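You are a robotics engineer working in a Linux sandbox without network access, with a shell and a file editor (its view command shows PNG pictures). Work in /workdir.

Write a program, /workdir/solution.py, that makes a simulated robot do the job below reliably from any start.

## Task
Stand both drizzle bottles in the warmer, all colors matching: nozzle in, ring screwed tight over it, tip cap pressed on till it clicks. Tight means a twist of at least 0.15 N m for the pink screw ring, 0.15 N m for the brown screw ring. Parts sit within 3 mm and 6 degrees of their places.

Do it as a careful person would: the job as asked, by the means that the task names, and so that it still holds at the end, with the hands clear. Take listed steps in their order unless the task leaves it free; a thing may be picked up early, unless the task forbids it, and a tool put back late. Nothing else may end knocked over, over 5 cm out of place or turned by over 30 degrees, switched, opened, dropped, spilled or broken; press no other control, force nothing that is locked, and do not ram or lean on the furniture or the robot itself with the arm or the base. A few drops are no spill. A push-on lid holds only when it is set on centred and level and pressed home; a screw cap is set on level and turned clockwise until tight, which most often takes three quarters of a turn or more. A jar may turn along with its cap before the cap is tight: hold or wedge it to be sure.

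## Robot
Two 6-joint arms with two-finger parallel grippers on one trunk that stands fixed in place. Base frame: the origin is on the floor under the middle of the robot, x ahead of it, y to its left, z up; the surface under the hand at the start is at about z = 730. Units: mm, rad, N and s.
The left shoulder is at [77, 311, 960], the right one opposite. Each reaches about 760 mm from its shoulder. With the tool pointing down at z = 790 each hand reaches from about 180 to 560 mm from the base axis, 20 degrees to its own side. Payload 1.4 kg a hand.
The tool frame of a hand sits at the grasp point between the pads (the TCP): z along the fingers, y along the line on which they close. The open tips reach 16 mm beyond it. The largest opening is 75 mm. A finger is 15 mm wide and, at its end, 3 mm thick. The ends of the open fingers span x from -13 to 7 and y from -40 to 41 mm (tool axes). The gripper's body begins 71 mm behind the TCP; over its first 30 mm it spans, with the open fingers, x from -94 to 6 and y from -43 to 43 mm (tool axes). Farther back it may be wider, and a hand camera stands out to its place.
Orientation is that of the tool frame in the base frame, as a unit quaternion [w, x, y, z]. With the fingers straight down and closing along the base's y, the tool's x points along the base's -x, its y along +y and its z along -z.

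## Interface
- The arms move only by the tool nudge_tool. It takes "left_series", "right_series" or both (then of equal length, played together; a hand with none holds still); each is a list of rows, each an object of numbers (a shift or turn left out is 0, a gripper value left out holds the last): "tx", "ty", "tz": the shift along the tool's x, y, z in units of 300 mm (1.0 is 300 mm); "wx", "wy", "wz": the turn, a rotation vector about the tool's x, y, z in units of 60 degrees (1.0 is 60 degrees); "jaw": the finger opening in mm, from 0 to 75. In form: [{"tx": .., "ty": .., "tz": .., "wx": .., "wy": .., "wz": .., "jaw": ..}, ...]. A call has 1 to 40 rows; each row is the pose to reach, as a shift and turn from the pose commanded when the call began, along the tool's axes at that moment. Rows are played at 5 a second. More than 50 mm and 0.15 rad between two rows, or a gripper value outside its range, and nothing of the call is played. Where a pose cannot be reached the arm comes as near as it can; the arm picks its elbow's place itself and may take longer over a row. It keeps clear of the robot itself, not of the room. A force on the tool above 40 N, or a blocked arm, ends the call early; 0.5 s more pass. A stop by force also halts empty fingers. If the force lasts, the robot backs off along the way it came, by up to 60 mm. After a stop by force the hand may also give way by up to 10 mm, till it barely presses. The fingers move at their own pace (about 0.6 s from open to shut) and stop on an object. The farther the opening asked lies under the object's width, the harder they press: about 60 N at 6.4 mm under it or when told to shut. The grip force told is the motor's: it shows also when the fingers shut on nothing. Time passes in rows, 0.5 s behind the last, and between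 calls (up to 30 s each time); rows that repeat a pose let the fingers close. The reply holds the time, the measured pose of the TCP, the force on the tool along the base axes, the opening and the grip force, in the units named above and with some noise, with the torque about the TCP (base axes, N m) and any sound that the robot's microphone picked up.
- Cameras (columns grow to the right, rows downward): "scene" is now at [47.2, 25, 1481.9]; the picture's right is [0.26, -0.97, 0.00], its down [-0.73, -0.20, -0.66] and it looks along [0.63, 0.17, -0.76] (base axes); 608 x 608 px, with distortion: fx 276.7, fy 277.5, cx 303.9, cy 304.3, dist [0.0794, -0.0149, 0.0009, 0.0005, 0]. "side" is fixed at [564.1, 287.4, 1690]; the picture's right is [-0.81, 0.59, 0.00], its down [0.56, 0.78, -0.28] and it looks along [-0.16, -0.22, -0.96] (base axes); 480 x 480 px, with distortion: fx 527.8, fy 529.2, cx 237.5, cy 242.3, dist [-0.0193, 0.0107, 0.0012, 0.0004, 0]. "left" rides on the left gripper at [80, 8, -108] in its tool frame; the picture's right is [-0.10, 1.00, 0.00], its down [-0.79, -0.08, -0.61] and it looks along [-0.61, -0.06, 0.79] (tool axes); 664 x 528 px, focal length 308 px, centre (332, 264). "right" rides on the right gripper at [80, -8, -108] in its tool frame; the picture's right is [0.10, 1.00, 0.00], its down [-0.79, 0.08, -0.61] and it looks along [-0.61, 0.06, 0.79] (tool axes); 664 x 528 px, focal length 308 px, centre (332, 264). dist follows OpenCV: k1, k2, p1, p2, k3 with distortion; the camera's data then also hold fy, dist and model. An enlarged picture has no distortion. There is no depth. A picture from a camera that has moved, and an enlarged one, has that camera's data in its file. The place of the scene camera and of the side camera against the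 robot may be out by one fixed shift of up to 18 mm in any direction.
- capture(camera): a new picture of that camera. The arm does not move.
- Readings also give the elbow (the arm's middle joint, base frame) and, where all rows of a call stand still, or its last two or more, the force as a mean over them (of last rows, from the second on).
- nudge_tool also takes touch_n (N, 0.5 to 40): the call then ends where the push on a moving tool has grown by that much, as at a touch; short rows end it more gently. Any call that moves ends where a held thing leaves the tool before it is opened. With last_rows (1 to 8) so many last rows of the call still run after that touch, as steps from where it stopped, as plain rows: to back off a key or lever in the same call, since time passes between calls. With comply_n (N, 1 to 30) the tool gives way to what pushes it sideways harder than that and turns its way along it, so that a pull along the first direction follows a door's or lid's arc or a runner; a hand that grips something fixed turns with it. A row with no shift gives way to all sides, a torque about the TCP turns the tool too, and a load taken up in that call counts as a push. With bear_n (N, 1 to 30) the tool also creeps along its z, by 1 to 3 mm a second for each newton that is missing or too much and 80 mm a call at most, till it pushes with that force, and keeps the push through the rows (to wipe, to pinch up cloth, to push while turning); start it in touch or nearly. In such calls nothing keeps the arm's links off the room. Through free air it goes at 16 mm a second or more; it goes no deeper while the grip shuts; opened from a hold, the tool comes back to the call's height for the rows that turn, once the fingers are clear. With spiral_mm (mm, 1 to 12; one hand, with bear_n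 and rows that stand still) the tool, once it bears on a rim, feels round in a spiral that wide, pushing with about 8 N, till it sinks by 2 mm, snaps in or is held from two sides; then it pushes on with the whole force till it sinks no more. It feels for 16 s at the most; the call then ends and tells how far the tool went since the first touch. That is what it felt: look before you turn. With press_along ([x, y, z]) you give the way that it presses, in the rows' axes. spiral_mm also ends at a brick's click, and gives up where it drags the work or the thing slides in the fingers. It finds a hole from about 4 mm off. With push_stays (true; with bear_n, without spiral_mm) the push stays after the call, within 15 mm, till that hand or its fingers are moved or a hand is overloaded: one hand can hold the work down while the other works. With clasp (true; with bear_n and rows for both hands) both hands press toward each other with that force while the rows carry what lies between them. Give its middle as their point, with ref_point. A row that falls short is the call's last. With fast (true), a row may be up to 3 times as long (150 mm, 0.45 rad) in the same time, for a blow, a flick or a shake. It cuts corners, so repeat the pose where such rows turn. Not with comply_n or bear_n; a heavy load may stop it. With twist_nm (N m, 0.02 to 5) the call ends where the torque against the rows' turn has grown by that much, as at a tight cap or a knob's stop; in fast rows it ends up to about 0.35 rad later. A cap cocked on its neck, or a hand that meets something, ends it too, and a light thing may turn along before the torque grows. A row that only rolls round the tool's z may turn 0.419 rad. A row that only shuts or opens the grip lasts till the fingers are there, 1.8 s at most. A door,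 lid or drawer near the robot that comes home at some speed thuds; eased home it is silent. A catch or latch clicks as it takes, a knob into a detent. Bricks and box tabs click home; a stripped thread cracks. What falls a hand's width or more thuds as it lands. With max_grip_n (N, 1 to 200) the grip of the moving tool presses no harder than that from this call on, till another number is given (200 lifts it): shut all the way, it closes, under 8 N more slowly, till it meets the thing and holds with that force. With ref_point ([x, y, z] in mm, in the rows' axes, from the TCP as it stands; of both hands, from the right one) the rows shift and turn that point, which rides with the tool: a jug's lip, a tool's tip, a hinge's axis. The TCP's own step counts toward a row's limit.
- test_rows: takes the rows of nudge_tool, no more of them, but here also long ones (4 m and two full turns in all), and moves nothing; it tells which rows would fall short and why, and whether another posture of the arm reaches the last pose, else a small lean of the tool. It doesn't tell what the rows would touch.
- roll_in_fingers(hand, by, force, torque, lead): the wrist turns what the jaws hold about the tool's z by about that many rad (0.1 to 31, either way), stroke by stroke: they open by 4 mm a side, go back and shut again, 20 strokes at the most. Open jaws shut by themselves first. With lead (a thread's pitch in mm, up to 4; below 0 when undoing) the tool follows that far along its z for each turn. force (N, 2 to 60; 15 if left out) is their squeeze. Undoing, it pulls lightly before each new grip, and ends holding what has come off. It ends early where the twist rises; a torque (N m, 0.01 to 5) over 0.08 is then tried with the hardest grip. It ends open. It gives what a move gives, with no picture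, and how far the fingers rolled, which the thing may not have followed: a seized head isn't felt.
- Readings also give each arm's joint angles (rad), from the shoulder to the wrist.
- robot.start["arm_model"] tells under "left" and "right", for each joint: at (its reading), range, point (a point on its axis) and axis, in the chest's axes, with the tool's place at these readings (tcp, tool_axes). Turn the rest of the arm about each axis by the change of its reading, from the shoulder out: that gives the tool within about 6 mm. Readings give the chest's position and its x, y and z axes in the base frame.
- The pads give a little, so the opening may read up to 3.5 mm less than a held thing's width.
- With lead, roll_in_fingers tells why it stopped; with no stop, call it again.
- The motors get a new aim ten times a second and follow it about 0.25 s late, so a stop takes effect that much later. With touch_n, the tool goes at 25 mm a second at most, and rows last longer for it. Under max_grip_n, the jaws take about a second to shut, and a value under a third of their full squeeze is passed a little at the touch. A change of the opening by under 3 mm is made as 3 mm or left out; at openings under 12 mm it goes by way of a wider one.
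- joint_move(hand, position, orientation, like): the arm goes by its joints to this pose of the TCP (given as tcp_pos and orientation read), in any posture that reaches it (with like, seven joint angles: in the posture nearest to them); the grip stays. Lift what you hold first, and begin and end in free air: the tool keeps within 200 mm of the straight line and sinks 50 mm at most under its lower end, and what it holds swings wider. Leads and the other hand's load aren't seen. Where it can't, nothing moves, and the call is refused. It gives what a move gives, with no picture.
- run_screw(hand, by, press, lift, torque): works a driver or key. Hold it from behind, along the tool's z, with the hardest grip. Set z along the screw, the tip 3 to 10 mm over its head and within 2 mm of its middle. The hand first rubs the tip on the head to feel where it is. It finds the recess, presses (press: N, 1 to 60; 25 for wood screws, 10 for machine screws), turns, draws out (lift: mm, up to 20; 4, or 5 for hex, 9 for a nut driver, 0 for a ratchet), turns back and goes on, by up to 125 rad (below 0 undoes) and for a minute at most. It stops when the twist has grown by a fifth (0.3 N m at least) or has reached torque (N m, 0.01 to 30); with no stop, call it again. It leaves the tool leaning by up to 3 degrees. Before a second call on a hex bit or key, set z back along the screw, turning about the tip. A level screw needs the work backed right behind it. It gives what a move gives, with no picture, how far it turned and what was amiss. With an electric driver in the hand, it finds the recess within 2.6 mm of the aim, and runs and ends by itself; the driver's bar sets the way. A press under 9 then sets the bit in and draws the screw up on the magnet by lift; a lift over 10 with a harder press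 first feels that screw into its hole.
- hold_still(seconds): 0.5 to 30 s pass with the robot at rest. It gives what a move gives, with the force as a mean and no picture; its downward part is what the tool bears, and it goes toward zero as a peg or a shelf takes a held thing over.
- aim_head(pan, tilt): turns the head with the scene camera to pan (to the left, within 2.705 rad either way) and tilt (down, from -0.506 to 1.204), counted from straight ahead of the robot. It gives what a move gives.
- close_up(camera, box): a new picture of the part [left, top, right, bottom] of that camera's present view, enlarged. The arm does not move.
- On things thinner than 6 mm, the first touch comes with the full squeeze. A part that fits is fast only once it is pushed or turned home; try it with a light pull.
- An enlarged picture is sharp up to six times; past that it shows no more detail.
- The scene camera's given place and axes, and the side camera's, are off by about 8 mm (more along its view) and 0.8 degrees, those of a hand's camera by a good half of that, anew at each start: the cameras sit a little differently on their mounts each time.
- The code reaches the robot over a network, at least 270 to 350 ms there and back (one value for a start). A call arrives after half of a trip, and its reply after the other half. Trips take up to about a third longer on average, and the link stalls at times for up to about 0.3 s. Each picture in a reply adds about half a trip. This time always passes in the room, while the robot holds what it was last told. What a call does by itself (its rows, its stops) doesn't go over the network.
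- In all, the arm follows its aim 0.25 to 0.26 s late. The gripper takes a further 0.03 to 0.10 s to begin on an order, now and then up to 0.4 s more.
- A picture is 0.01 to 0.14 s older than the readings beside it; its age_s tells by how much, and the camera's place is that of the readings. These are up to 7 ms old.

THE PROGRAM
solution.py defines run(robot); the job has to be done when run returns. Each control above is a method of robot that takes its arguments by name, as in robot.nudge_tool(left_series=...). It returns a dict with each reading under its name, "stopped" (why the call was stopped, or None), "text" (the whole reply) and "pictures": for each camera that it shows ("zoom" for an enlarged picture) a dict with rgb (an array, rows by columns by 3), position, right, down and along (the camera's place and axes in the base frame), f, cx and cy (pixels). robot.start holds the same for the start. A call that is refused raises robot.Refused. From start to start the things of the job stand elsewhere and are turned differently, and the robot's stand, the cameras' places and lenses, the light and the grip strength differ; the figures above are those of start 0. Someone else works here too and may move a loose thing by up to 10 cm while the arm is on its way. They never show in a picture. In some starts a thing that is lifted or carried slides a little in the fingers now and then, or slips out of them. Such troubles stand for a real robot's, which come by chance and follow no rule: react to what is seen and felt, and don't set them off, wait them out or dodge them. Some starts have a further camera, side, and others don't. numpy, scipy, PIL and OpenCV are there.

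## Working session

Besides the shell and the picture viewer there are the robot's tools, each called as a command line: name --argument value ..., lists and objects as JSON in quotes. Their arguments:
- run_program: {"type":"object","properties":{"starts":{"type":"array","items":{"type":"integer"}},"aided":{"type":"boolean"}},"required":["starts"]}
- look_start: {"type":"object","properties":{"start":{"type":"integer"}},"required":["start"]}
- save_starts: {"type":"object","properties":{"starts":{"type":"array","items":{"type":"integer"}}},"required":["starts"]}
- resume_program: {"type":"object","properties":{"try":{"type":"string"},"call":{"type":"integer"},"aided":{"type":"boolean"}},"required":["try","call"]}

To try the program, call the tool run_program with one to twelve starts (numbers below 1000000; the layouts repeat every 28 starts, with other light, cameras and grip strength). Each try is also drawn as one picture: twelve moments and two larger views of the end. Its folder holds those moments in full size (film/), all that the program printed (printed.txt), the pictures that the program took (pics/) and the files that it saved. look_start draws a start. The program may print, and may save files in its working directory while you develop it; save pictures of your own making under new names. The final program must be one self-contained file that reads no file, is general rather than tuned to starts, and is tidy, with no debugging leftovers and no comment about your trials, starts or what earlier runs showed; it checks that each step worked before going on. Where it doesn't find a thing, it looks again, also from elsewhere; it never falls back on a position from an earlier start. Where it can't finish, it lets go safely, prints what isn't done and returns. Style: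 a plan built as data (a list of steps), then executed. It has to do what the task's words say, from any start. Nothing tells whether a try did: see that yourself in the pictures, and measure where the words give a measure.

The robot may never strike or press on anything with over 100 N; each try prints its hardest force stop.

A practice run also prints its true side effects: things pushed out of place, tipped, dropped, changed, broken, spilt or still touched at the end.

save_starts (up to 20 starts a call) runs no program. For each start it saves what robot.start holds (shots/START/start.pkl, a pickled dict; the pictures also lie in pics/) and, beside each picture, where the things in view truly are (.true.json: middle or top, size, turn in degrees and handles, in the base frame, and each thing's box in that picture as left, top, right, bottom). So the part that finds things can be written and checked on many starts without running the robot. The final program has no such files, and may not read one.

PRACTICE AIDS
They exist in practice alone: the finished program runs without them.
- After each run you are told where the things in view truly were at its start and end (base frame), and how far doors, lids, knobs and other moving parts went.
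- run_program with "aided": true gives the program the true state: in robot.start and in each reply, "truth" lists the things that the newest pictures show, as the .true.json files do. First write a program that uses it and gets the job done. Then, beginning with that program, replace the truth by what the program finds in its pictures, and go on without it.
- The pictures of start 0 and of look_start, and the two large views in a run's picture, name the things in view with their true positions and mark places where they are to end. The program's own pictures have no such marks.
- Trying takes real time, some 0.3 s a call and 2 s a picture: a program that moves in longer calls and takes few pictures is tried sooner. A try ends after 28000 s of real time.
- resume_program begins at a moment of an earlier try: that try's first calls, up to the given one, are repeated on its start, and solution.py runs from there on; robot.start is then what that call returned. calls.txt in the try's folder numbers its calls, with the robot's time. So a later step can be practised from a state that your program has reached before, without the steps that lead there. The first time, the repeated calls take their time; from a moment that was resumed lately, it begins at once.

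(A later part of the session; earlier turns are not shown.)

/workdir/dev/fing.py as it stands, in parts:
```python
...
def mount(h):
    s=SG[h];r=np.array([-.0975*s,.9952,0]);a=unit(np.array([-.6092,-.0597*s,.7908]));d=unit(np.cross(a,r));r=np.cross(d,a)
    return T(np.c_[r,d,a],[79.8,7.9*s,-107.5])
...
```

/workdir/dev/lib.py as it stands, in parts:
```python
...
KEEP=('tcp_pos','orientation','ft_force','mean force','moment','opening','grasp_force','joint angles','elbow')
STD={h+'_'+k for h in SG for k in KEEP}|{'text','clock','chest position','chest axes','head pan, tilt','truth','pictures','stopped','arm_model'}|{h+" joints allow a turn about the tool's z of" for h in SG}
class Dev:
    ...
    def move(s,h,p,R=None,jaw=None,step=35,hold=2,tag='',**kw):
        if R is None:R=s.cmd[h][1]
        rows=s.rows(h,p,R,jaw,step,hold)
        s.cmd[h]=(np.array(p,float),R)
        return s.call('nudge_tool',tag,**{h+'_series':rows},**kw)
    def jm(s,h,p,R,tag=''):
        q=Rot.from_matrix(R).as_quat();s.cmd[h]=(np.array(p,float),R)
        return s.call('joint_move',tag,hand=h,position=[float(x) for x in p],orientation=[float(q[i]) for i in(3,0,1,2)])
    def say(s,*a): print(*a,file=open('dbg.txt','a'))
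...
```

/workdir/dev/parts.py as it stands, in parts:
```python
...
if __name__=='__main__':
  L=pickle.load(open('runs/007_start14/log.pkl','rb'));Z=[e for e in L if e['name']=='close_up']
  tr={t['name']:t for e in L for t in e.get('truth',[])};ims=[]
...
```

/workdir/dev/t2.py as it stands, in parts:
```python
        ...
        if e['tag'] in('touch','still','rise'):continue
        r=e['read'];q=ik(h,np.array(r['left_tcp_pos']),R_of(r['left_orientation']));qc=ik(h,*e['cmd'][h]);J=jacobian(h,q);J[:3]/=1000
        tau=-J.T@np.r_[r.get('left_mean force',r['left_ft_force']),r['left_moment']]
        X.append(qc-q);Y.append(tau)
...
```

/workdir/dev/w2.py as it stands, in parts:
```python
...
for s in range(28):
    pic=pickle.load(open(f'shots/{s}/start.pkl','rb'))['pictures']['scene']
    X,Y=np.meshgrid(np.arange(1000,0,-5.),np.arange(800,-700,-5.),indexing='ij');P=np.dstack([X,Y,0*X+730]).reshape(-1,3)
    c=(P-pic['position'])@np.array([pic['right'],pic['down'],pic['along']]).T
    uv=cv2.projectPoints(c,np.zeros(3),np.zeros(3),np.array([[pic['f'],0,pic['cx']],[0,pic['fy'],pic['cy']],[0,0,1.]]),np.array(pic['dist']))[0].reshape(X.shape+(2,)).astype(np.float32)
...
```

View /workdir/dev/m1.png

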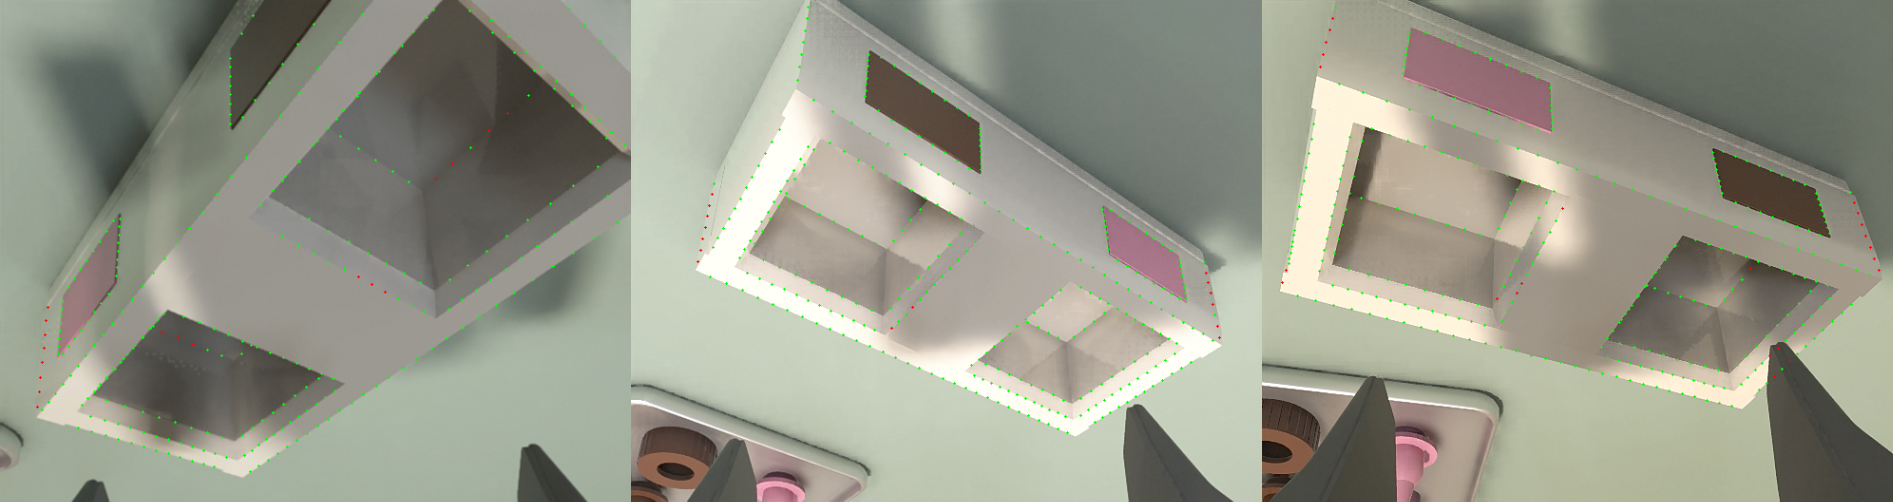

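View /workdir/dev/m2.png

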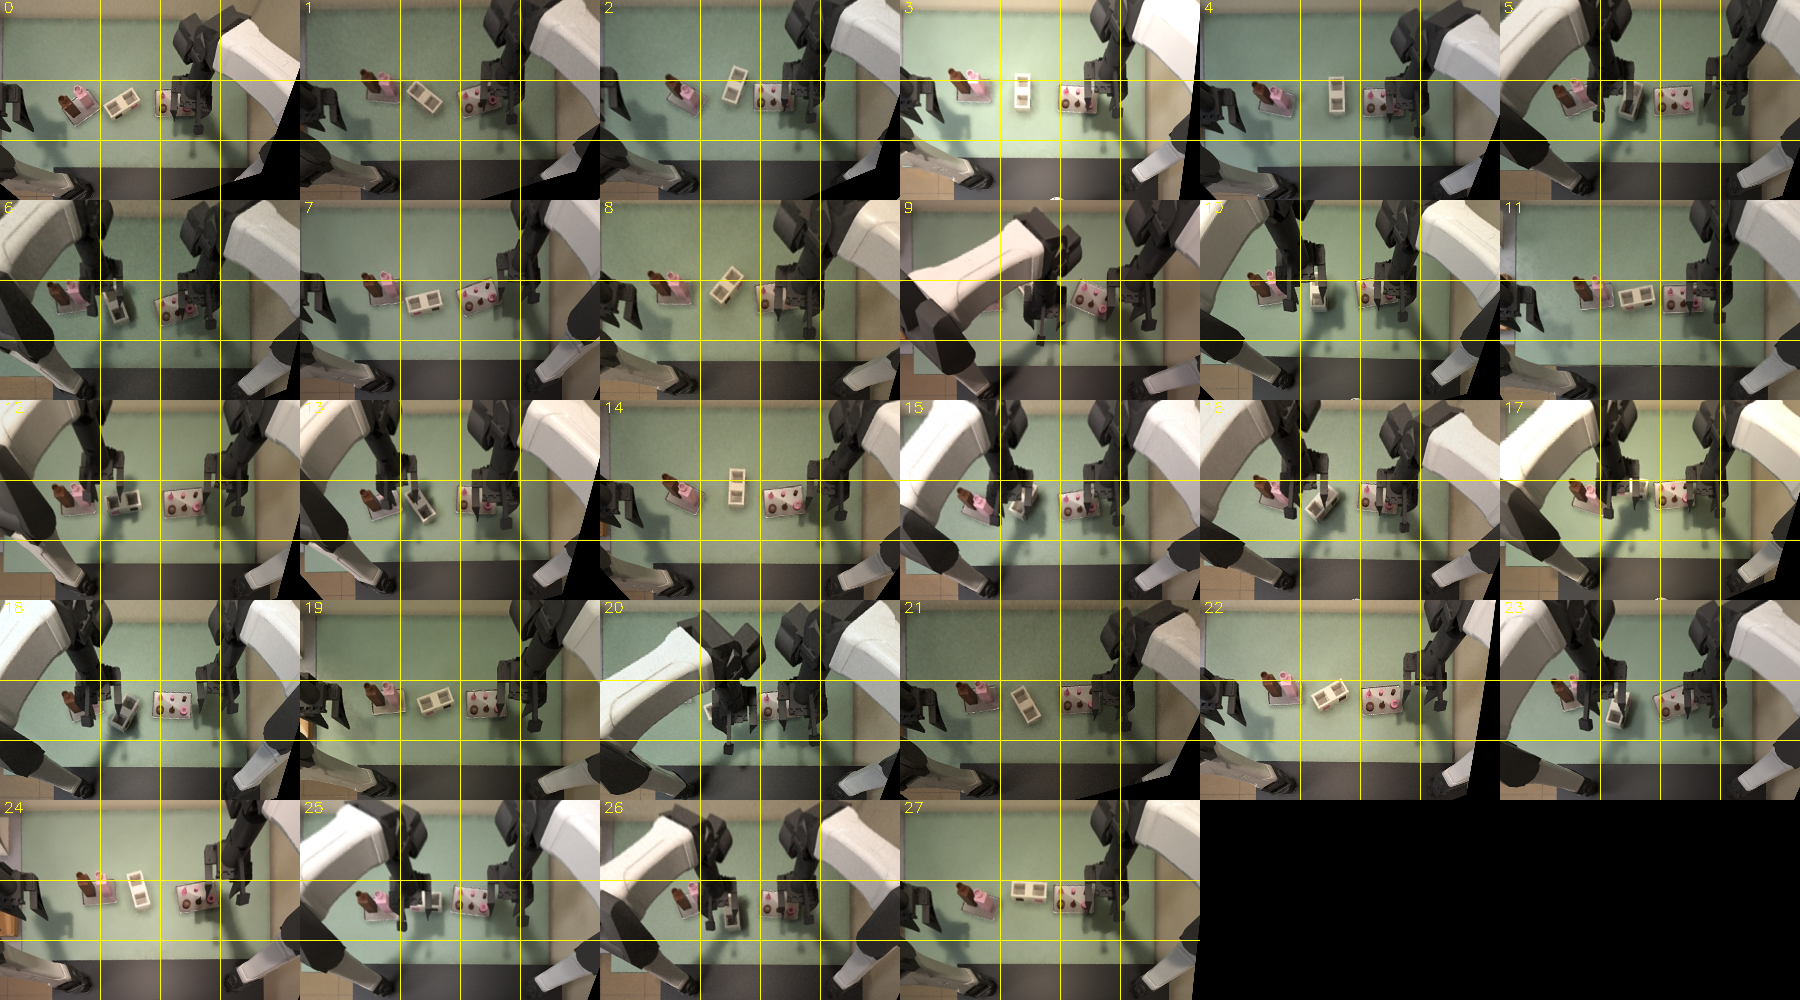

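```bash
mkdir -p /workdir/src; cd /workdir/src; cat > 1_geometry.py <<'EOF'
"""Stand two drizzle bottles in their warmer and fit nozzle, screw ring and tip cap to each.

Things are found by colour with the head camera and then measured with the hand cameras, by
fitting their known outlines to the edges in enlarged pictures. Lengths are in mm, angles in
rad, and a pose is a 4 x 4 matrix. The plan is at the end of the file.
"""
from collections import namedtuple
from dataclasses import dataclass

import cv2
import numpy as np
from numpy.linalg import inv, norm
from scipy.ndimage import gaussian_filter1d
from scipy.spatial.transform import Rotation

TABLE_Z = 730.0
COLOURS = ("pink", "brown")
X, Y, Z = np.eye(3)
DEG = np.pi / 180


class Setback(Exception):
    """An action did not work out; the step it belongs to may be tried again."""


# ---------------------------------------------------------------------------- geometry

def unit(v):
    return v / np.maximum(norm(v, axis=-1, keepdims=True), 1e-12)


def turn(vector):
    return cv2.Rodrigues(np.asarray(vector, float))[0]


def turn_vector(matrix):
    return Rotation.from_matrix(matrix).as_rotvec()


def frame(rotation=np.eye(3), position=(0, 0, 0)):
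    pose = np.eye(4)
    pose[:3, :3], pose[:3, 3] = rotation, position
    return pose


def apply(pose, points):
    return np.asarray(points, float) @ pose[:3, :3].T + pose[:3, 3]


def moved(pose, shift):
    return frame(position=shift) @ pose


def turned(pose, vector, about):
    rotation = turn(vector)
    return frame(rotation, about - rotation @ about) @ pose


def stepped(pose, step, about):
    return moved(turned(pose, step[3:], about), step[:3])


def step_between(start, end, point):
    """The shift of a point that rides on a pose, and the turn, from start to end."""
    return np.r_[apply(end, point) - apply(start, point), turn_vector(end[:3, :3] @ start[:3, :3].T)]


def turn_onto(a, b):
    axis = np.cross(a, b)
    return unit(axis) * np.arctan2(norm(axis), a @ b)


def heading(vector):
    return np.arctan2(vector[1], vector[0])


def wrapped(angle, period=2 * np.pi):
    return (angle + period / 2) % period - period / 2


def lean(pose):
    return np.arccos(np.clip(pose[2, 2], -1, 1))


def levelled(pose, point):
    """The pose stood upright about one of its points."""
    return turned(pose, turn_onto(pose[:3, 2], Z), apply(pose, point))


EOF
cat > 2_shapes.py <<'EOF'
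# ---------------------------------------------------------------------------- shapes
# An edge sample is a row of six numbers: a point and the edge's direction there. Every shape has
# its origin in the middle of its foot.

def line(a, b, count, margin=0.04):
    a, b = np.array(a, float), np.array(b, float)
    share = margin + (1 - 2 * margin) * (np.arange(count) + 0.5) / count
    return np.c_[a + share[:, None] * (b - a), np.tile(unit(b - a), (count, 1))]


def loop(corners, count):
    return np.vstack([line(corner, corners[i - 1], count) for i, corner in enumerate(corners)])


def oblong(half_x, half_y, z, x=0.0):
    return np.array([(x + a * half_x, b * half_y, z) for a, b in ((1, 1), (-1, 1), (-1, -1), (1, -1))])


def circle(radius, z, count=48):
    angle = np.arange(count) * 2 * np.pi / count
    cos, sin = np.cos(angle), np.sin(angle)
    return np.c_[radius * cos, radius * sin, np.full(count, z), -sin, cos, np.zeros(count)]


def box_gap(points, middle, half):
    beyond = abs(points - middle) - half
    return norm(np.maximum(beyond, 0), axis=-1) + np.minimum(beyond.max(-1), 0)


class Lathe:
    """A round part. Outline and bore are (radius, height) from the foot up; rims show as edges."""

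    def __init__(self, outline, rims, bore=((0, 0), (0, 1))):
        self.outline, self.bore = np.array(outline, float), np.array(bore, float)
        self.rims = np.vstack([circle(*rim) for rim in rims])
        self.radius, self.height = self.outline.max(0)
        self.middle = Z * self.height * 0.45
        self.pieces = [np.vstack([circle(*a, 24), circle(*b, 24)])[:, :3]
                       for a, b in zip(outline, outline[1:]) if b[1] > a[1]]
        self.heights = np.linspace(outline[0][1], self.height, 30)

    @staticmethod
    def radius_at(profile, z):
        return np.interp(z, profile[:, 1] + 1e-4 * np.arange(len(profile)), profile[:, 0], -1, -1)

    def edges(self, eye):
        found = [self.rims]
        for (r0, z0), (r1, z1) in zip(self.outline, self.outline[1:]):
            if z1 - z0 > 1.2:
                graze = (r0 + (r0 - r1) / (z1 - z0) * (z0 - eye[2])) / np.hypot(eye[0], eye[1])
                for side in (1, -1) if abs(graze) < 1 else ():
                    out = turn(Z * (heading(eye) + side * np.arccos(graze)))[:, 0]
                    found.append(line(r0 * out + z0 * Z, r1 * out + z1 * Z, 10, 0.1))
        return np.vstack(found)

    def inside(self, points):
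        r, z = np.hypot(points[..., 0], points[..., 1]), points[..., 2]
        return (r < self.radius_at(self.outline, z) - 0.05) & (r > self.radius_at(self.bore, z) + 0.05)

    def gap(self, points):
        r, z = np.hypot(points[:, :1], points[:, 1:2]), points[:, 2:]
        radii = np.interp(self.heights, self.outline[:, 1], self.outline[:, 0])
        return np.hypot(np.maximum(r - radii, 0), z - self.heights).min(1)


class Bottle:
    """A square body with rounded edges under a round shoulder and neck."""
    half, shoulder, rounding, height, radius = 24.0, 86.0, 5.3, 108.0, 32.0
    middle = Z * 75

    def __init__(self):
        self.neck = Lathe([(21.55, 86), (15, 93), (15, 97), (15.5, 98), (15.5, 106), (15, 106.5), (15, 108)],
                          [(15, 108), (12.4, 108), (15, 93)], [(12.4, 98), (12.4, 108.1)])
        core = self.half - self.rounding
        low, high = oblong(core, core, self.rounding), oblong(core, core, self.shoulder - self.rounding)
        self.spine = np.vstack([loop(low, 14), loop(high, 14)] + [line(a, b, 18) for a, b in zip(low, high)])
        ball = self.rounding * unit(np.mgrid[-1:2, -1:2, -1:2].reshape(3, -1).T.astype(float))
        self.pieces = [(np.vstack([low, high])[:, None] + ball).reshape(-1, 3)] + self.neck.pieces

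    def body_gap(self, points):
        half = np.array([self.half, self.half, self.shoulder / 2])
        return box_gap(points, Z * self.shoulder / 2, half - self.rounding) - self.rounding

    def edges(self, eye):
        point, along = self.spine[:, :3], self.spine[:, 3:]
        sight = eye - point
        sight -= (sight * along).sum(1, keepdims=True) * along
        graze = self.rounding / norm(sight, axis=1, keepdims=True)
        across = np.cross(along, unit(sight)) * np.sqrt(np.maximum(1 - graze ** 2, 0))
        body = np.vstack([np.c_[point + self.rounding * (side * across + graze * unit(sight)), along]
                          for side in (1, -1)])
        behind = body[:, None, :3] - np.arange(1, 9)[:, None] * unit(eye - body[:, :3])[:, None]
        return np.vstack([body[(self.body_gap(behind) > -0.15).all(1)], self.neck.edges(eye)])

    def inside(self, points):
        return (self.body_gap(points) < -0.15) | self.neck.inside(points)

    def gap(self, points):
        return np.minimum(self.body_gap(points), self.neck.gap(points))


class Warmer:
    """A block with two chamfered square pockets and, on both long sides, a label by each."""
    half_x, half_y, height, radius = 81.0, 36.0, 45.0, 89.0
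    pocket_x, mouth, pocket, chamfer_z, floor = 45.0, 27.7, 24.7, 40.0, 8.0
    middle = Z * 45

    def __init__(self):
        top = oblong(self.half_x, self.half_y, self.height)
        self.pieces = [np.vstack([top, top * (1, 1, 0)])]
        self.labels = {(end, side): np.array([(end * self.pocket_x + x, side * 37.2, z) for x, z in
                                              ((-19.2, 13.5), (19.2, 13.5), (19.2, 36.4), (-19.2, 36.4))])
                       for end in (1, -1) for side in (1, -1)}
        lines = [loop(label, 8) for label in self.labels.values()]
        for end in (1, -1):
            x = end * self.pocket_x
            lines += [line(top[0] * (1, end, 1), top[1] * (1, end, 1), 40, 0.01),
                      line(top[0] * (end, 1, 1), top[3] * (end, 1, 1), 14, 0.14),
                      loop(oblong(self.mouth, self.mouth, self.height, x), 12),
                      loop(oblong(self.pocket, self.pocket, self.chamfer_z, x), 8),
                      loop(oblong(self.pocket, self.pocket, self.floor, x), 6)]
        self.lines = np.vstack(lines)

    def edges(self, eye):
        return self.lines

    def inside(self, points):
        off = np.maximum(abs(abs(points[..., 0]) - self.pocket_x), abs(points[..., 1]))
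        wall = np.interp(points[..., 2], (self.chamfer_z, self.height), (self.pocket, self.mouth))
        return (self.gap(points) < -0.05) & ((off > wall + 0.05) | (points[..., 2] < self.floor - 0.05))

    def gap(self, points):
        return box_gap(points, Z * self.height / 2, (self.half_x, self.half_y, self.height / 2))


SHAPES = {
    "warmer": Warmer(),
    "bottle": Bottle(),
    "nozzle": Lathe([(9.3, 0), (10.8, 1.75), (10.8, 7.1), (15, 7.1), (15, 9.65), (9, 9.65), (9, 21.1),
                     (5.43, 27.3), (2.5, 43.3)],
                    [(9.3, 0), (10.8, 1.75), (15, 7.1), (15, 9.65), (9, 9.65), (2.5, 43.3)]),
    "ring": Lathe([(19, 0), (19, 15.6)], [(19, 0), (19, 15.6), (9.46, 15.6), (9.46, 12.8)],
                  [(16, -0.1), (16, 12.8), (9.46, 12.8), (9.46, 15.7)]),
    "cap": Lathe([(9.4, 0), (9.4, 19.85), (7.9, 21.35)], [(9.4, 0), (9.4, 19.85), (7.9, 21.35)]),
}


@dataclass(eq=False)
class Thing:
    kind: str
    colour: str
    pose: np.ndarray = None     # None while its place is not known
    home: bool = False          # whether it is where the job wants it

    @property
    def shape(self):
        return SHAPES[self.kind]

    @property
    def middle(self):
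        return apply(self.pose, self.shape.middle)

    @property
    def points(self):
        return apply(self.pose, np.vstack(self.shape.pieces))

    def __str__(self):
        return f"{self.colour} {self.kind}"


EOF
cat > 3_vision.py <<'EOF'
# ---------------------------------------------------------------------------- vision

Fit = namedtuple("Fit", "pose quality count weight")
CONTRASTS = np.array([[1 / 3, 1 / 3, 1 / 3], [1.2, -1.2, 0], [0.4, 0.4, -0.8]], np.float32)
RAY_STEPS = np.r_[0.3:5:0.4, 5:30:1.0, 30:130:2.5]


def soft_step(value, edge, width):
    return np.clip(0.5 + (value - edge) / (2 * width), 0, 1)


class View:
    """A picture without distortion and the pose of the camera that took it."""

    def __init__(self, picture, pose=None, table_tint=(0, 0)):
        self.image = cv2.GaussianBlur(picture["rgb"].astype(np.float32), (0, 0), 0.8)
        self.focal, self.centre = picture["f"], np.array([picture["cx"], picture["cy"]]) - 0.5
        if pose is None:
            u, _, v = np.linalg.svd(np.c_[picture["right"], picture["down"], picture["along"]])
            pose = frame(u @ v, picture["position"])
        self.pose, self.eye = pose, pose[:3, 3]
        self.size = np.array(self.image.shape[1::-1])
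        self.open = np.ones(self.image.shape[:2], np.uint8)
        light = np.log(cv2.GaussianBlur(self.image, (0, 0), 1.0) + 6)
        self.tint = light[..., [0, 2]] - light[..., [1]] - np.float32(table_tint)

    def local(self, points):
        return (np.asarray(points, float) - self.eye) @ self.pose[:3, :3]

    def pixels(self, points):
        local = self.local(points)
        return local[..., :2] / np.maximum(local[..., 2:], 5) * self.focal + self.centre

    def scale(self, point):
        """Pixels to a millimetre at that point."""
        return self.focal / max(self.local(point)[2], 5)

    def at_height(self, pixel, z):
        ray = self.pose[:3, :3] @ np.r_[(pixel - self.centre) / self.focal, 1]
        return self.eye + ray * (z - self.eye[2]) / min(ray[2], -0.05)

    def silhouette(self, pieces, pose, corner=(0, 0), zoom=1.0, size=None):
        mask = np.zeros((self.size if size is None else size)[::-1], np.uint8)
        for piece in pieces:
            pixels = (self.pixels(apply(pose, piece)) - corner) * zoom
            hull = cv2.convexHull(np.rint(np.clip(pixels, -2e4, 2e4) * 8).astype(np.int32))
            cv2.fillConvexPoly(mask, hull, 1, shift=3)
        return mask

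    def hide(self, pieces, pose, margin=5):
        self.open &= 1 - cv2.dilate(self.silhouette(pieces, pose), np.ones((2 * margin + 1,) * 2, np.uint8))

    def colour(self, name):
        """How much each pixel has this colour, judged by its tint against the table's."""
        red, blue = self.tint[..., 0], self.tint[..., 1]
        pink = soft_step(red + blue, 0.42, 0.08) * soft_step(blue, 0.05, 0.04)
        brown = soft_step(red - blue, 0.42, 0.1) * (1 - soft_step(blue, 0.05, 0.04))
        cream = soft_step(red, 0.06, 0.04) * (1 - pink - brown) * soft_step(self.image[..., 1], 45, 15)
        return {"pink": pink, "brown": brown, "cream": cream, "table": 1 - soft_step(red, 0.09, 0.03)}[name]

    def share(self, name, pieces, pose):
        """The share of the unhidden part of a silhouette that has this colour, and that part's share."""
        whole = self.silhouette(pieces, pose)
        seen = (whole & self.open) > 0
        return (self.colour(name)[seen].mean(), seen.sum() / whole.sum()) if seen.any() else (0.0, 0.0)

    def profiles(self, edges, reach):
        """Edge strength across each edge sample that is in view: those samples, normals, strengths."""
        pixel = self.pixels(edges[:, :3])
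        shown = ((pixel > 4) & (pixel < self.size - 5)).all(1) & (self.local(edges[:, :3])[:, 2] > 10)
        shown[shown] = self.open[tuple(pixel[shown, ::-1].astype(int).T)] > 0
        edges, pixel = edges[shown], pixel[shown]
        if len(edges) < 12:
            return None
        along = unit(self.pixels(edges[:, :3] + 0.05 * edges[:, 3:]) - pixel + 1e-9)
        normal = along[:, ::-1] * (1, -1)
        across = pixel[:, None] + np.arange(-reach - 1, reach + 2)[:, None] * normal[:, None]
        rgb = sum(cv2.remap(self.image, (across + k * along[:, None]).astype(np.float32), None,
                            cv2.INTER_LINEAR, borderMode=cv2.BORDER_REPLICATE) for k in (-2, 0, 2)) / 3
        light = gaussian_filter1d(rgb.mean(2), 4, axis=1, mode="nearest")[:, 1:-1]
        return edges[:, :3], normal, norm((rgb[:, 2:] - rgb[:, :-2]) @ CONTRASTS.T, axis=2) / (light + 25)

    def slopes(self, points, normal, about):
        """How far edge samples move along their normals for a step of their shape."""
        local = self.local(points)
        by_shift = np.c_[normal / local[:, 2:], -(normal * local[:, :2]).sum(1) / local[:, 2] ** 2]
        by_shift = self.focal * by_shift @ self.pose[:3, :3].T
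        return np.c_[by_shift, np.cross(points - about, by_shift)]


def visible_edges(view, shape, pose, others):
    """The shape's edge samples, in its own frame, that neither it nor the other things cover."""
    edges = shape.edges(apply(inv(pose), view.eye))
    points = apply(pose, edges[:, :3])
    rays = points[:, None] + RAY_STEPS[:, None] * unit(view.eye - points)[:, None]
    covered = shape.inside(apply(inv(pose), rays)).any(1)
    for other in others:
        if norm(rays[::7, ::5] - other.middle, axis=2).min() < other.shape.radius + other.shape.height:
            covered |= other.shape.inside(apply(inv(other.pose), rays)).any(1)
    return edges[~covered]


def placed(pose, edges):
    return np.c_[apply(pose, edges[:, :3]), edges[:, 3:] @ pose[:3, :3].T]


def search_edges(view, edges_at, pose, middle, spread):
    """A coarse pose, from many trial steps within the spread scored by the edges they land on."""
    random, spread = np.random.default_rng(0), np.array(spread, float)
    for _ in range(5):
        about, edges = apply(pose, middle), placed(pose, edges_at(pose))
        seen = view.profiles(edges, 1)
        if seen is None:
            break
        slopes = view.slopes(*seen[:2], about)
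        blur = np.sqrt(np.mean(slopes ** 2 @ spread ** 2))
        reach = int(min(3 * blur + 4, 200))
        strength = view.profiles(edges, reach)[2]
        strength = np.maximum(strength - gaussian_filter1d(strength, 6, axis=1), 0)
        strength = gaussian_filter1d(strength / (strength + 0.03), max(blur / 8, 0.8), axis=1)
        steps = np.vstack([np.zeros(6), random.normal(size=(3000, 6)) * spread])
        for scatter in (0.3, 0.18, 0.1, 0.06):
            landed = np.clip(np.rint(steps @ slopes.T).astype(int) + reach, 0, 2 * reach)
            score = strength[np.arange(len(slopes)), landed].mean(1)
            best = steps[np.argsort(-score * np.exp(-0.01 * ((steps / spread) ** 2).sum(1)))[:30]]
            steps = np.vstack([best, np.repeat(best, 40, 0) + random.normal(size=(1200, 6)) * spread * scatter])
        pose, spread = stepped(pose, best[0], about), spread * 0.4
        if blur < 4:
            break
    return pose


def nearest_peaks(strength, tolerance):
    """For each profile, the offset and strength of a strong edge near its middle."""
    offsets = np.arange(strength.shape[1] - 2) - (strength.shape[1] // 2 - 1)
    inner, rows = strength[:, 1:-1], np.arange(len(strength))
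    peak = (inner >= strength[:, :-2]) & (inner >= strength[:, 2:])
    best = (peak * np.sqrt(inner) * np.exp(-0.5 * (offsets / tolerance) ** 2)).argmax(1)
    before, top, after = (strength[rows, best + k] for k in range(3))
    fraction = np.clip(0.5 * (before - after) / np.minimum(before - 2 * top + after, -1e-9), -0.5, 0.5)
    return offsets[best] + fraction, top * peak[rows, best]


def fit_edges(view, edges_at, guess, middle, spread):
    """The pose near the guess at which the edges lie best on those of the picture."""
    pose, prior = search_edges(view, edges_at, guess, middle, spread), 0.1 / np.square(spread)
    for tolerance in (4, 3, 2, 1.5, 1.5, 1.2):
        about = apply(pose, middle)
        seen = view.profiles(placed(pose, edges_at(pose)), int(3 * tolerance) + 2)
        if seen is None:
            return Fit(guess, 0.0, 0, np.zeros((6, 6)))
        slopes = view.slopes(*seen[:2], about)
        offset, strength = nearest_peaks(seen[2], tolerance)
        pull, step = prior * step_between(pose, guess, middle), np.zeros(6)
        for _ in range(6):
            trust = strength ** 2 / (strength ** 2 + 0.04 ** 2)
            trust /= (1 + ((offset - slopes @ step) / (0.5 * tolerance)) ** 2) ** 2
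            weight = (slopes * trust[:, None]).T @ slopes
            step = np.linalg.solve(weight + np.diag(prior), slopes.T @ (trust * offset) + pull)
        pose = stepped(pose, step, about)
    matched = (abs(offset - slopes @ step) < 1.3) & (strength > 0.025)
    return Fit(pose, matched.mean(), len(matched), weight)


def match_colour(view, thing, colour_map, pose, reach):
    """Slide the thing's silhouette over a colour map: its score and pose where it fits best."""
    shape, middle = thing.shape, apply(pose, thing.shape.middle)
    outline = view.pixels(apply(pose, np.vstack(shape.pieces)))
    zoom = min(1.0, 44 / np.ptp(outline, axis=0).max())
    slack = int(reach * view.scale(middle) * zoom) + 1
    corner, size = outline.min(0) - 7 / zoom, (np.ptp(outline, axis=0) * zoom + 15).astype(int)
    whole = view.silhouette(shape.pieces, pose, corner, zoom, size)
    face = view.silhouette([shape.pieces[0][:4]], pose, corner, zoom, size) if thing.kind == "warmer" else whole
    band = cv2.dilate(whole, cv2.getStructuringElement(cv2.MORPH_ELLIPSE, (11, 11))) - whole
    window = np.float32([[zoom, 0, slack - corner[0] * zoom], [0, zoom, slack - corner[1] * zoom]])
    coloured, shown = (cv2.warpAffine(layer, window, tuple(map(int, size + 2 * slack)))
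                       for layer in (colour_map * view.open, np.float32(view.open)))

    def mean(mask):
        hits, count = (cv2.matchTemplate(layer, np.float32(mask), cv2.TM_CCORR) for layer in (coloured, shown))
        return hits / np.maximum(count, 0.5 * mask.sum() + 1)

    _, score, _, best = cv2.minMaxLoc(mean(face) - mean(band))
    pixel = view.pixels(middle) + (np.array(best) - slack) / zoom
    return score, moved(pose, view.at_height(pixel, middle[2]) - middle)


EOF
cat > 4_arm.py <<'EOF'
# ---------------------------------------------------------------------------- arms

LOWEST = np.array([-2.583, -1.536, 0.45, -1.536, 0.035, -2.059])
HIGHEST = np.array([3.019, 2.059, 3.054, 1.536, 3.107, 2.059])
STIFFNESS = np.array([80, 80, 80, 10, 10, 10]) * 1000.0     # N mm per rad
UPPER_ARM, FOREARM, WRIST, HAND = 264.0, np.array([245.0, 0, 60]), 74.0, np.array([166.3, 0, -44])
TOOL_AXES = turn(Y * np.pi / 2)
PINCH = np.array([-0.5, 0, 16])     # the middle between the finger tips, in the tool frame

# One finger's corners, y counted outward from its pad: three on the near side, three on the far.
FINGER = np.array([[5.08, 2.8, 15.15], [5.35, 7.57, -12.48], [5.44, 27.52, -60.27],
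                   [3.95, 0.45, 15.95], [-7.43, -0.53, 11.82], [-51.22, 2.24, -36.83]])
FINGER_EDGES = np.vstack([line(FINGER[0], FINGER[1], 10, 0.12), line(FINGER[1], FINGER[2], 26, 0.1)[:22],
                          line(FINGER[3], FINGER[4], 5, 0.2), line(FINGER[4], FINGER[5], 26, 0.1),
                          line(FINGER[3], FINGER[0], 3, 0.25)])
FINGER_HULL = np.vstack([FINGER, [[5, 0, -62], [-51, 28, -62]]])
FINGER_POINTS = np.vstack([FINGER_EDGES[::3, :3], FINGER, line(FINGER[3], FINGER_HULL[6], 8)[:, :3]])
PALM = np.vstack([oblong(50, 70, -62, -44), oblong(50, 70, -95, -44)])
BODY_POINTS = np.vstack([loop(oblong(50, 45, -66, -44), 6)[:, :3], line((10, 0, -80), (70, 0, -110), 5)[:, :3],
                         line((100, -26, -92), (100, 26, -92), 4)[:, :3],
                         line((115, -26, -112), (115, 26, -112), 4)[:, :3]])


def both_fingers(rows, jaw):
    """Points or edge samples of one finger, set out for both at this opening."""
    rows = rows + np.eye(rows.shape[1])[1] * jaw / 2
    return [rows, rows * np.resize([1, -1, 1], rows.shape[1])]


def pinch_pose(point, yaw, tilt):
    """The tool with its finger tips round a point, pointing down and by the tilt toward the yaw."""
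    rotation = turn(Z * yaw) @ turn(-Y * tilt) @ np.diag([-1.0, 1, -1])
    return frame(rotation, point - rotation @ PINCH)


class Link:
    """The robot with its newest readings."""

    def __init__(self, robot):
        self.robot, self.readings = robot, robot.start

    def call(self, control, **arguments):
        try:
            reply = getattr(self.robot, control)(**arguments)
        except self.robot.Refused as refusal:
            raise Setback(f"{control} was refused: {refusal}") from None
        if "left_tcp_pos" in reply:
            self.readings = reply
        return reply

    def enlarged(self, camera, view, points, margin):
        """A new enlarged picture of where the points lie in that camera's whole view."""
        pixels = view.pixels(points)
        middle = (pixels.min(0) + pixels.max(0)) / 2
        extent = np.ptp(pixels, axis=0) + 2 * margin * view.scale(np.mean(points, 0))
        half = view.size * np.clip((extent / view.size).max(), 1 / 6, 1) / 2
        middle = np.clip(middle, half, view.size - half)
        box = [int(round(v)) for v in np.r_[middle - half, middle + half]]
        return self.call("close_up", camera=camera, box=box)["pictures"]["zoom"]


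class Arm:
    """One arm with its hand camera.

    The joints are soft, stick, and read a little off. The arm learns those offsets from level
    things that it sees, and aims each joint ahead of its goal by what its friction holds back.
    """

    def __init__(self, link, side):
        self.link, self.side, self.sign = link, side, 1 if side == "left" else -1
        self.base = np.array([60.0, 300 * self.sign, 0]) + link.readings["chest position"]
        self.offsets, self.doubt = np.zeros(6), np.diag(np.full(6, 0.03 ** 2))
        self.sightings = []
        self.lead = np.array([[-4, -15, -11, -7, -8, -7], [3, 11, 9, 4, 8, 6]]) / 1000
        self.aim, self.anchored = self.joints, False
        self.held, self.grip = None, None
        along, right = unit(np.array([-0.6092, -0.0597 * self.sign, 0.7908])), X * -0.0975 * self.sign + Y * 0.9952
        down = unit(np.cross(along, right))
        self.mount = frame(np.c_[np.cross(down, along), down, along], (79.8, 7.9 * self.sign, -107.5))
        self.lens = View(link.readings["pictures"][side])
        self.table_tint = np.median(self.lens.tint[20:200, 200:460], axis=(0, 1))

    # ---- kinematics

    def chain(self, joints):
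        """The tool's pose, and each joint's axis and a point on it."""
        rotation, position, axes, points = np.eye(3), self.base, [], []
        for axis, angle, link in zip((-self.sign * Z, Y, Y, Y, self.sign * Z, -self.sign * X),
                                     joints - np.array([0, 0, 1, 0, 1, 0]) * np.pi / 2,
                                     (20 * X, UPPER_ARM * Z, FOREARM, WRIST * X, 0 * X, HAND)):
            axes.append(rotation @ axis)
            points.append(position)
            rotation = rotation @ turn(axis * angle)
            position = position + rotation @ link
        return frame(rotation @ TOOL_AXES, position), np.array(axes), np.array(points)

    def forward(self, joints):
        return self.chain(joints)[0]

    def jacobian(self, joints, point):
        _, axes, points = self.chain(joints)
        return np.c_[np.cross(axes, point - points), axes].T

    def inverse(self, pose):
        """The joint angles for a pose, or None beyond the arm's length."""
        hand = pose[:3, :3] @ TOOL_AXES.T
        wrist = pose[:3, 3] - hand @ HAND - self.base
        swing = heading(wrist)
        hand = turn(-Z * swing) @ hand
        pitch, yaw = np.arctan2(-hand[2, 0], hand[0, 0]), np.arcsin(np.clip(hand[1, 0], -1, 1))
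        roll = np.arctan2(*((turn(Y * pitch) @ turn(Z * yaw)).T @ hand)[[2, 1], 1])
        out, up = norm(wrist[:2]) - 20 - WRIST * np.cos(pitch), wrist[2] + WRIST * np.sin(pitch)
        forearm = norm(FOREARM)
        bend = (out ** 2 + up ** 2 - UPPER_ARM ** 2 - forearm ** 2) / (2 * UPPER_ARM * forearm)
        if abs(bend) > 1:
            return None
        bend = np.arccos(bend)
        shoulder = np.arctan2(out, up) - np.arctan2(forearm * np.sin(bend), UPPER_ARM + forearm * np.cos(bend))
        elbow = bend + np.arctan2(FOREARM[2], FOREARM[0])
        return np.array([-self.sign * swing, shoulder, elbow, pitch - shoulder - elbow + np.pi / 2,
                         np.pi / 2 + self.sign * yaw, -self.sign * roll])

    def margin(self, pose):
        """How far the joints stay from their limits at a pose; below zero if it is out of reach."""
        joints = self.inverse(pose)
        if joints is None:
            return -1.0
        return min((joints - self.offsets - LOWEST).min(), (HIGHEST - joints + self.offsets).min())

    def outward(self, point):
        return heading(point - self.base)

    # ---- readings

    def reading(self, name):
        return np.array(self.link.readings[f"{self.side}_{name}"], float)

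    @property
    def joints(self):
        rotation = Rotation.from_quat(np.roll(self.reading("orientation"), -1)).as_matrix()
        return self.inverse(frame(rotation, self.reading("tcp_pos")))

    @property
    def tool(self):
        return self.forward(self.joints + self.offsets)

    @property
    def jaw(self):
        return float(self.reading("opening"))

    @property
    def push(self):
        """The force with which the tool presses down."""
        return self.reading("mean force" if f"{self.side}_mean force" in self.link.readings else "ft_force")[2]

    # ---- camera

    def look(self, points, margin):
        """An enlarged view of the points."""
        self.lens.pose = self.tool @ self.mount
        self.lens.eye = self.lens.pose[:3, 3]
        return View(self.link.enlarged(self.side, self.lens, points, margin), self.lens.pose, self.table_tint)

    def hide_hand(self, view):
        view.hide(both_fingers(FINGER_HULL, self.jaw) + [PALM], self.tool)
        if self.held:
            view.hide(self.held.shape.pieces, self.tool @ self.grip)

    def find_mount(self, spread):
        """Learn how the camera sits on the hand from the outline of the fingers."""
        edges, tool = np.vstack(both_fingers(FINGER_EDGES, self.jaw)), self.tool
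        view = self.look(apply(tool, edges[:, :3]), 6)
        fit = fit_edges(view, lambda pose: edges, tool, self.mount[:3, 3], [spread] * 3 + [0.1 * DEG] * 3)
        if fit.quality < 0.6:
            raise Setback(f"the {self.side} camera does not show its fingers clearly")
        self.mount = inv(fit.pose) @ view.pose

    def learn(self, thing, fit):
        """Improve the joint offsets by one more sight of a thing that stands level; return its pose."""
        middle = thing.shape.middle
        noise = np.diag(np.square([0.8, 0.8, 0.8, 0.3 * DEG, 0.3 * DEG, 0.3 * DEG]))
        weight = inv(4 * inv(fit.weight + 1e-4 * np.eye(6)) + noise)
        if isinstance(thing.shape, Lathe):
            weight[5], weight[:, 5] = 0, 0
        on_tool = inv(self.tool) @ fit.pose
        earlier = next((group for known, group in self.sightings[::-1] if known is thing), None)
        if earlier:
            before = self.forward(earlier[-1][0] + self.offsets) @ earlier[-1][1]
            change = self.jacobian(self.joints, apply(fit.pose, middle)) - self.jacobian(earlier[-1][0], apply(before, middle))
            allowed = 2.5 + 3 * np.sqrt(np.trace(change[:3] @ self.doubt @ change[:3].T))
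            if norm(step_between(before, fit.pose, middle)[:3]) > allowed:
                earlier = None
        if not earlier:
            earlier = []
            self.sightings.append((thing, earlier))
        earlier.append((self.joints, on_tool, weight))
        for _ in range(2):
            self.solve_offsets()
        return self.tool @ on_tool

    def solve_offsets(self):
        """One least-squares step on the offsets; where each sighted thing stood is left free."""
        total, pull = np.eye(6) / 0.03 ** 2, -self.offsets / 0.03 ** 2
        free = np.eye(6)[:, [0, 1, 2, 5]]
        for thing, group in self.sightings:
            middle = thing.shape.middle
            level = levelled(self.forward(group[0][0] + self.offsets) @ group[0][1], middle)
            normal, gradient = 1e-9 * np.eye(10), np.zeros(10)
            for joints, on_tool, weight in group:
                pose = self.forward(joints + self.offsets) @ on_tool
                slopes = np.c_[self.jacobian(joints + self.offsets, apply(pose, middle)), -free]
                error = step_between(pose, level, middle)
                if isinstance(thing.shape, Lathe):
                    error[3:] = turn_onto(pose[:3, 2], Z)
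                trust = weight / (1 + error[3:5] @ weight[3:5, 3:5] @ error[3:5] / 9 * (len(self.sightings) > 2))
                normal += slopes.T @ trust @ slopes
                gradient += slopes.T @ trust @ error
            coupling = normal[:6, 6:] @ inv(normal[6:, 6:])
            total += normal[:6, :6] - coupling @ normal[6:, :6]
            pull += gradient[:6] - coupling @ gradient[6:]
        self.doubt = inv(total)
        self.offsets = self.offsets + self.doubt @ pull

    def forget(self, thing):
        """Keep earlier sights of a thing apart from later ones, as it is about to be moved."""
        self.sightings = [(Thing(known.kind, known.colour) if known is thing else known, group)
                          for known, group in self.sightings]

    @property
    def level_doubt(self):
        slopes = self.jacobian(self.joints, self.tool[:3, 3])[3:5]
        return np.sqrt(np.trace(slopes @ self.doubt @ slopes.T)) + 0.6 * DEG

    # ---- motion

    def anchor(self):
        """In free air: make the commanded pose known again by commanding one outright."""
        self.aim = self.joints + self.lead.mean(0)
        pose = self.forward(self.aim)
        self.link.call("joint_move", hand=self.side, position=pose[:3, 3].tolist(),
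                       orientation=np.roll(Rotation.from_matrix(pose[:3, :3]).as_quat(), 1).tolist())
        self.anchored = True

    def play(self, aims, jaw=None, **options):
        """Command joint aims, one a row. Returns the robot's reply to the last call."""
        for first in range(0, len(aims), 40):
            start, rows = self.forward(self.aim), []
            poses = [self.forward(aim) for aim in aims[first:first + 40]]
            for pose in poses:
                step = inv(start) @ pose
                values = np.r_[step[:3, 3] / 300, turn_vector(step[:3, :3]) / (60 * DEG)]
                rows.append(dict(zip(("tx", "ty", "tz", "wx", "wy", "wz"), values.tolist())))
                if jaw is not None:
                    rows[-1]["jaw"] = float(jaw)
            reply = self.link.call("nudge_tool", **{f"{self.side}_series": rows}, **options)
            if reply["stopped"]:
                self.aim, self.anchored = self.aim_after_stop([self.aim, *aims[first:first + 40]]), False
                break
            self.aim = aims[first + len(poses) - 1]
        if self.held:
            self.held.pose = self.tool @ self.grip
        return reply

    def aim_after_stop(self, aims):
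        """A stop leaves the command on its path, where that is nearest to the tool."""
        path = np.vstack([np.linspace(a, b, 8) for a, b in zip(aims, aims[1:])])
        here = self.forward(self.joints)
        return min(path, key=lambda aim: norm(step_between(here, self.forward(aim), 0 * Z) * np.repeat([1, 20], 3)))

    def follow(self, poses, force=None, rest=2, jaw=None, **options):
        """Move through close-set poses; with a force, press that hard at the finger tips as well."""
        joints, lead, aims = self.joints, np.clip(self.aim - self.joints, *self.lead), []
        for pose in poses:
            goal = self.inverse(pose)
            if goal is None:
                raise Setback(f"a pose is out of the {self.side} arm's reach")
            goal = goal - self.offsets
            way = goal - joints
            lead = np.clip(lead + 10 * way * (abs(way) > 0.0012), *self.lead)
            bend = 0 if force is None else self.jacobian(goal, apply(pose, PINCH))[:3].T @ force / STIFFNESS
            aims.append(np.clip(goal + lead + bend, LOWEST + 0.01, HIGHEST - 0.01))
            joints = goal
        reply = self.play(self.spaced(aims) + aims[-1:] * rest, jaw, **options)
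        if self.anchored and force is None and rest:
            miss = np.clip(self.aim - self.joints - lead, -0.006, 0.006)
            driven = lead == self.lead
            self.lead = self.lead + np.where(driven, 0.6, 0.25 * driven.any(0)) * miss
        return reply

    def spaced(self, aims):
        """The aims with more put between those that lie too far apart for one row."""
        rows = [self.aim]
        for aim in aims:
            step = step_between(self.forward(rows[-1]), self.forward(aim), 0 * Z)
            count = int(max(norm(step[:3]) / 40, norm(step[3:]) / 0.13)) + 1
            rows += list(np.linspace(rows[-1], aim, count + 1)[1:])
        return rows[1:]

    def move(self, goal, pace=8.0, **options):
        """Go straight to a pose, at so many millimetres a row."""
        return self.follow(straight(self.tool, goal, pace)[1:], **options)

    def settle(self, goal, point=PINCH, within=0.8):
        """Correct the pose until a point on the tool is where the goal has it."""
        for _ in range(5):
            if norm(step_between(self.tool, goal, point)[:3] * (1, 1, 0.6)) < within:
                break
            self.move(goal)

    def relax(self):
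        """Stay put, and push no more in any direction."""
        return self.play(self.spaced([self.joints + self.lead.mean(0)]))

    def set_jaw(self, jaw, force=200):
        return self.play([self.aim] * 3, jaw, max_grip_n=force)


def straight(start, end, pace):
    """Poses from start to end, both included, with the finger tips on a straight line."""
    step = step_between(start, end, PINCH)
    count = int(max(norm(step[:3]), 250 * norm(step[3:])) / pace) + 1
    return [stepped(start, step * share, apply(start, PINCH)) for share in np.linspace(0, 1, count + 1)]


EOF
```

```text
(no output)
```

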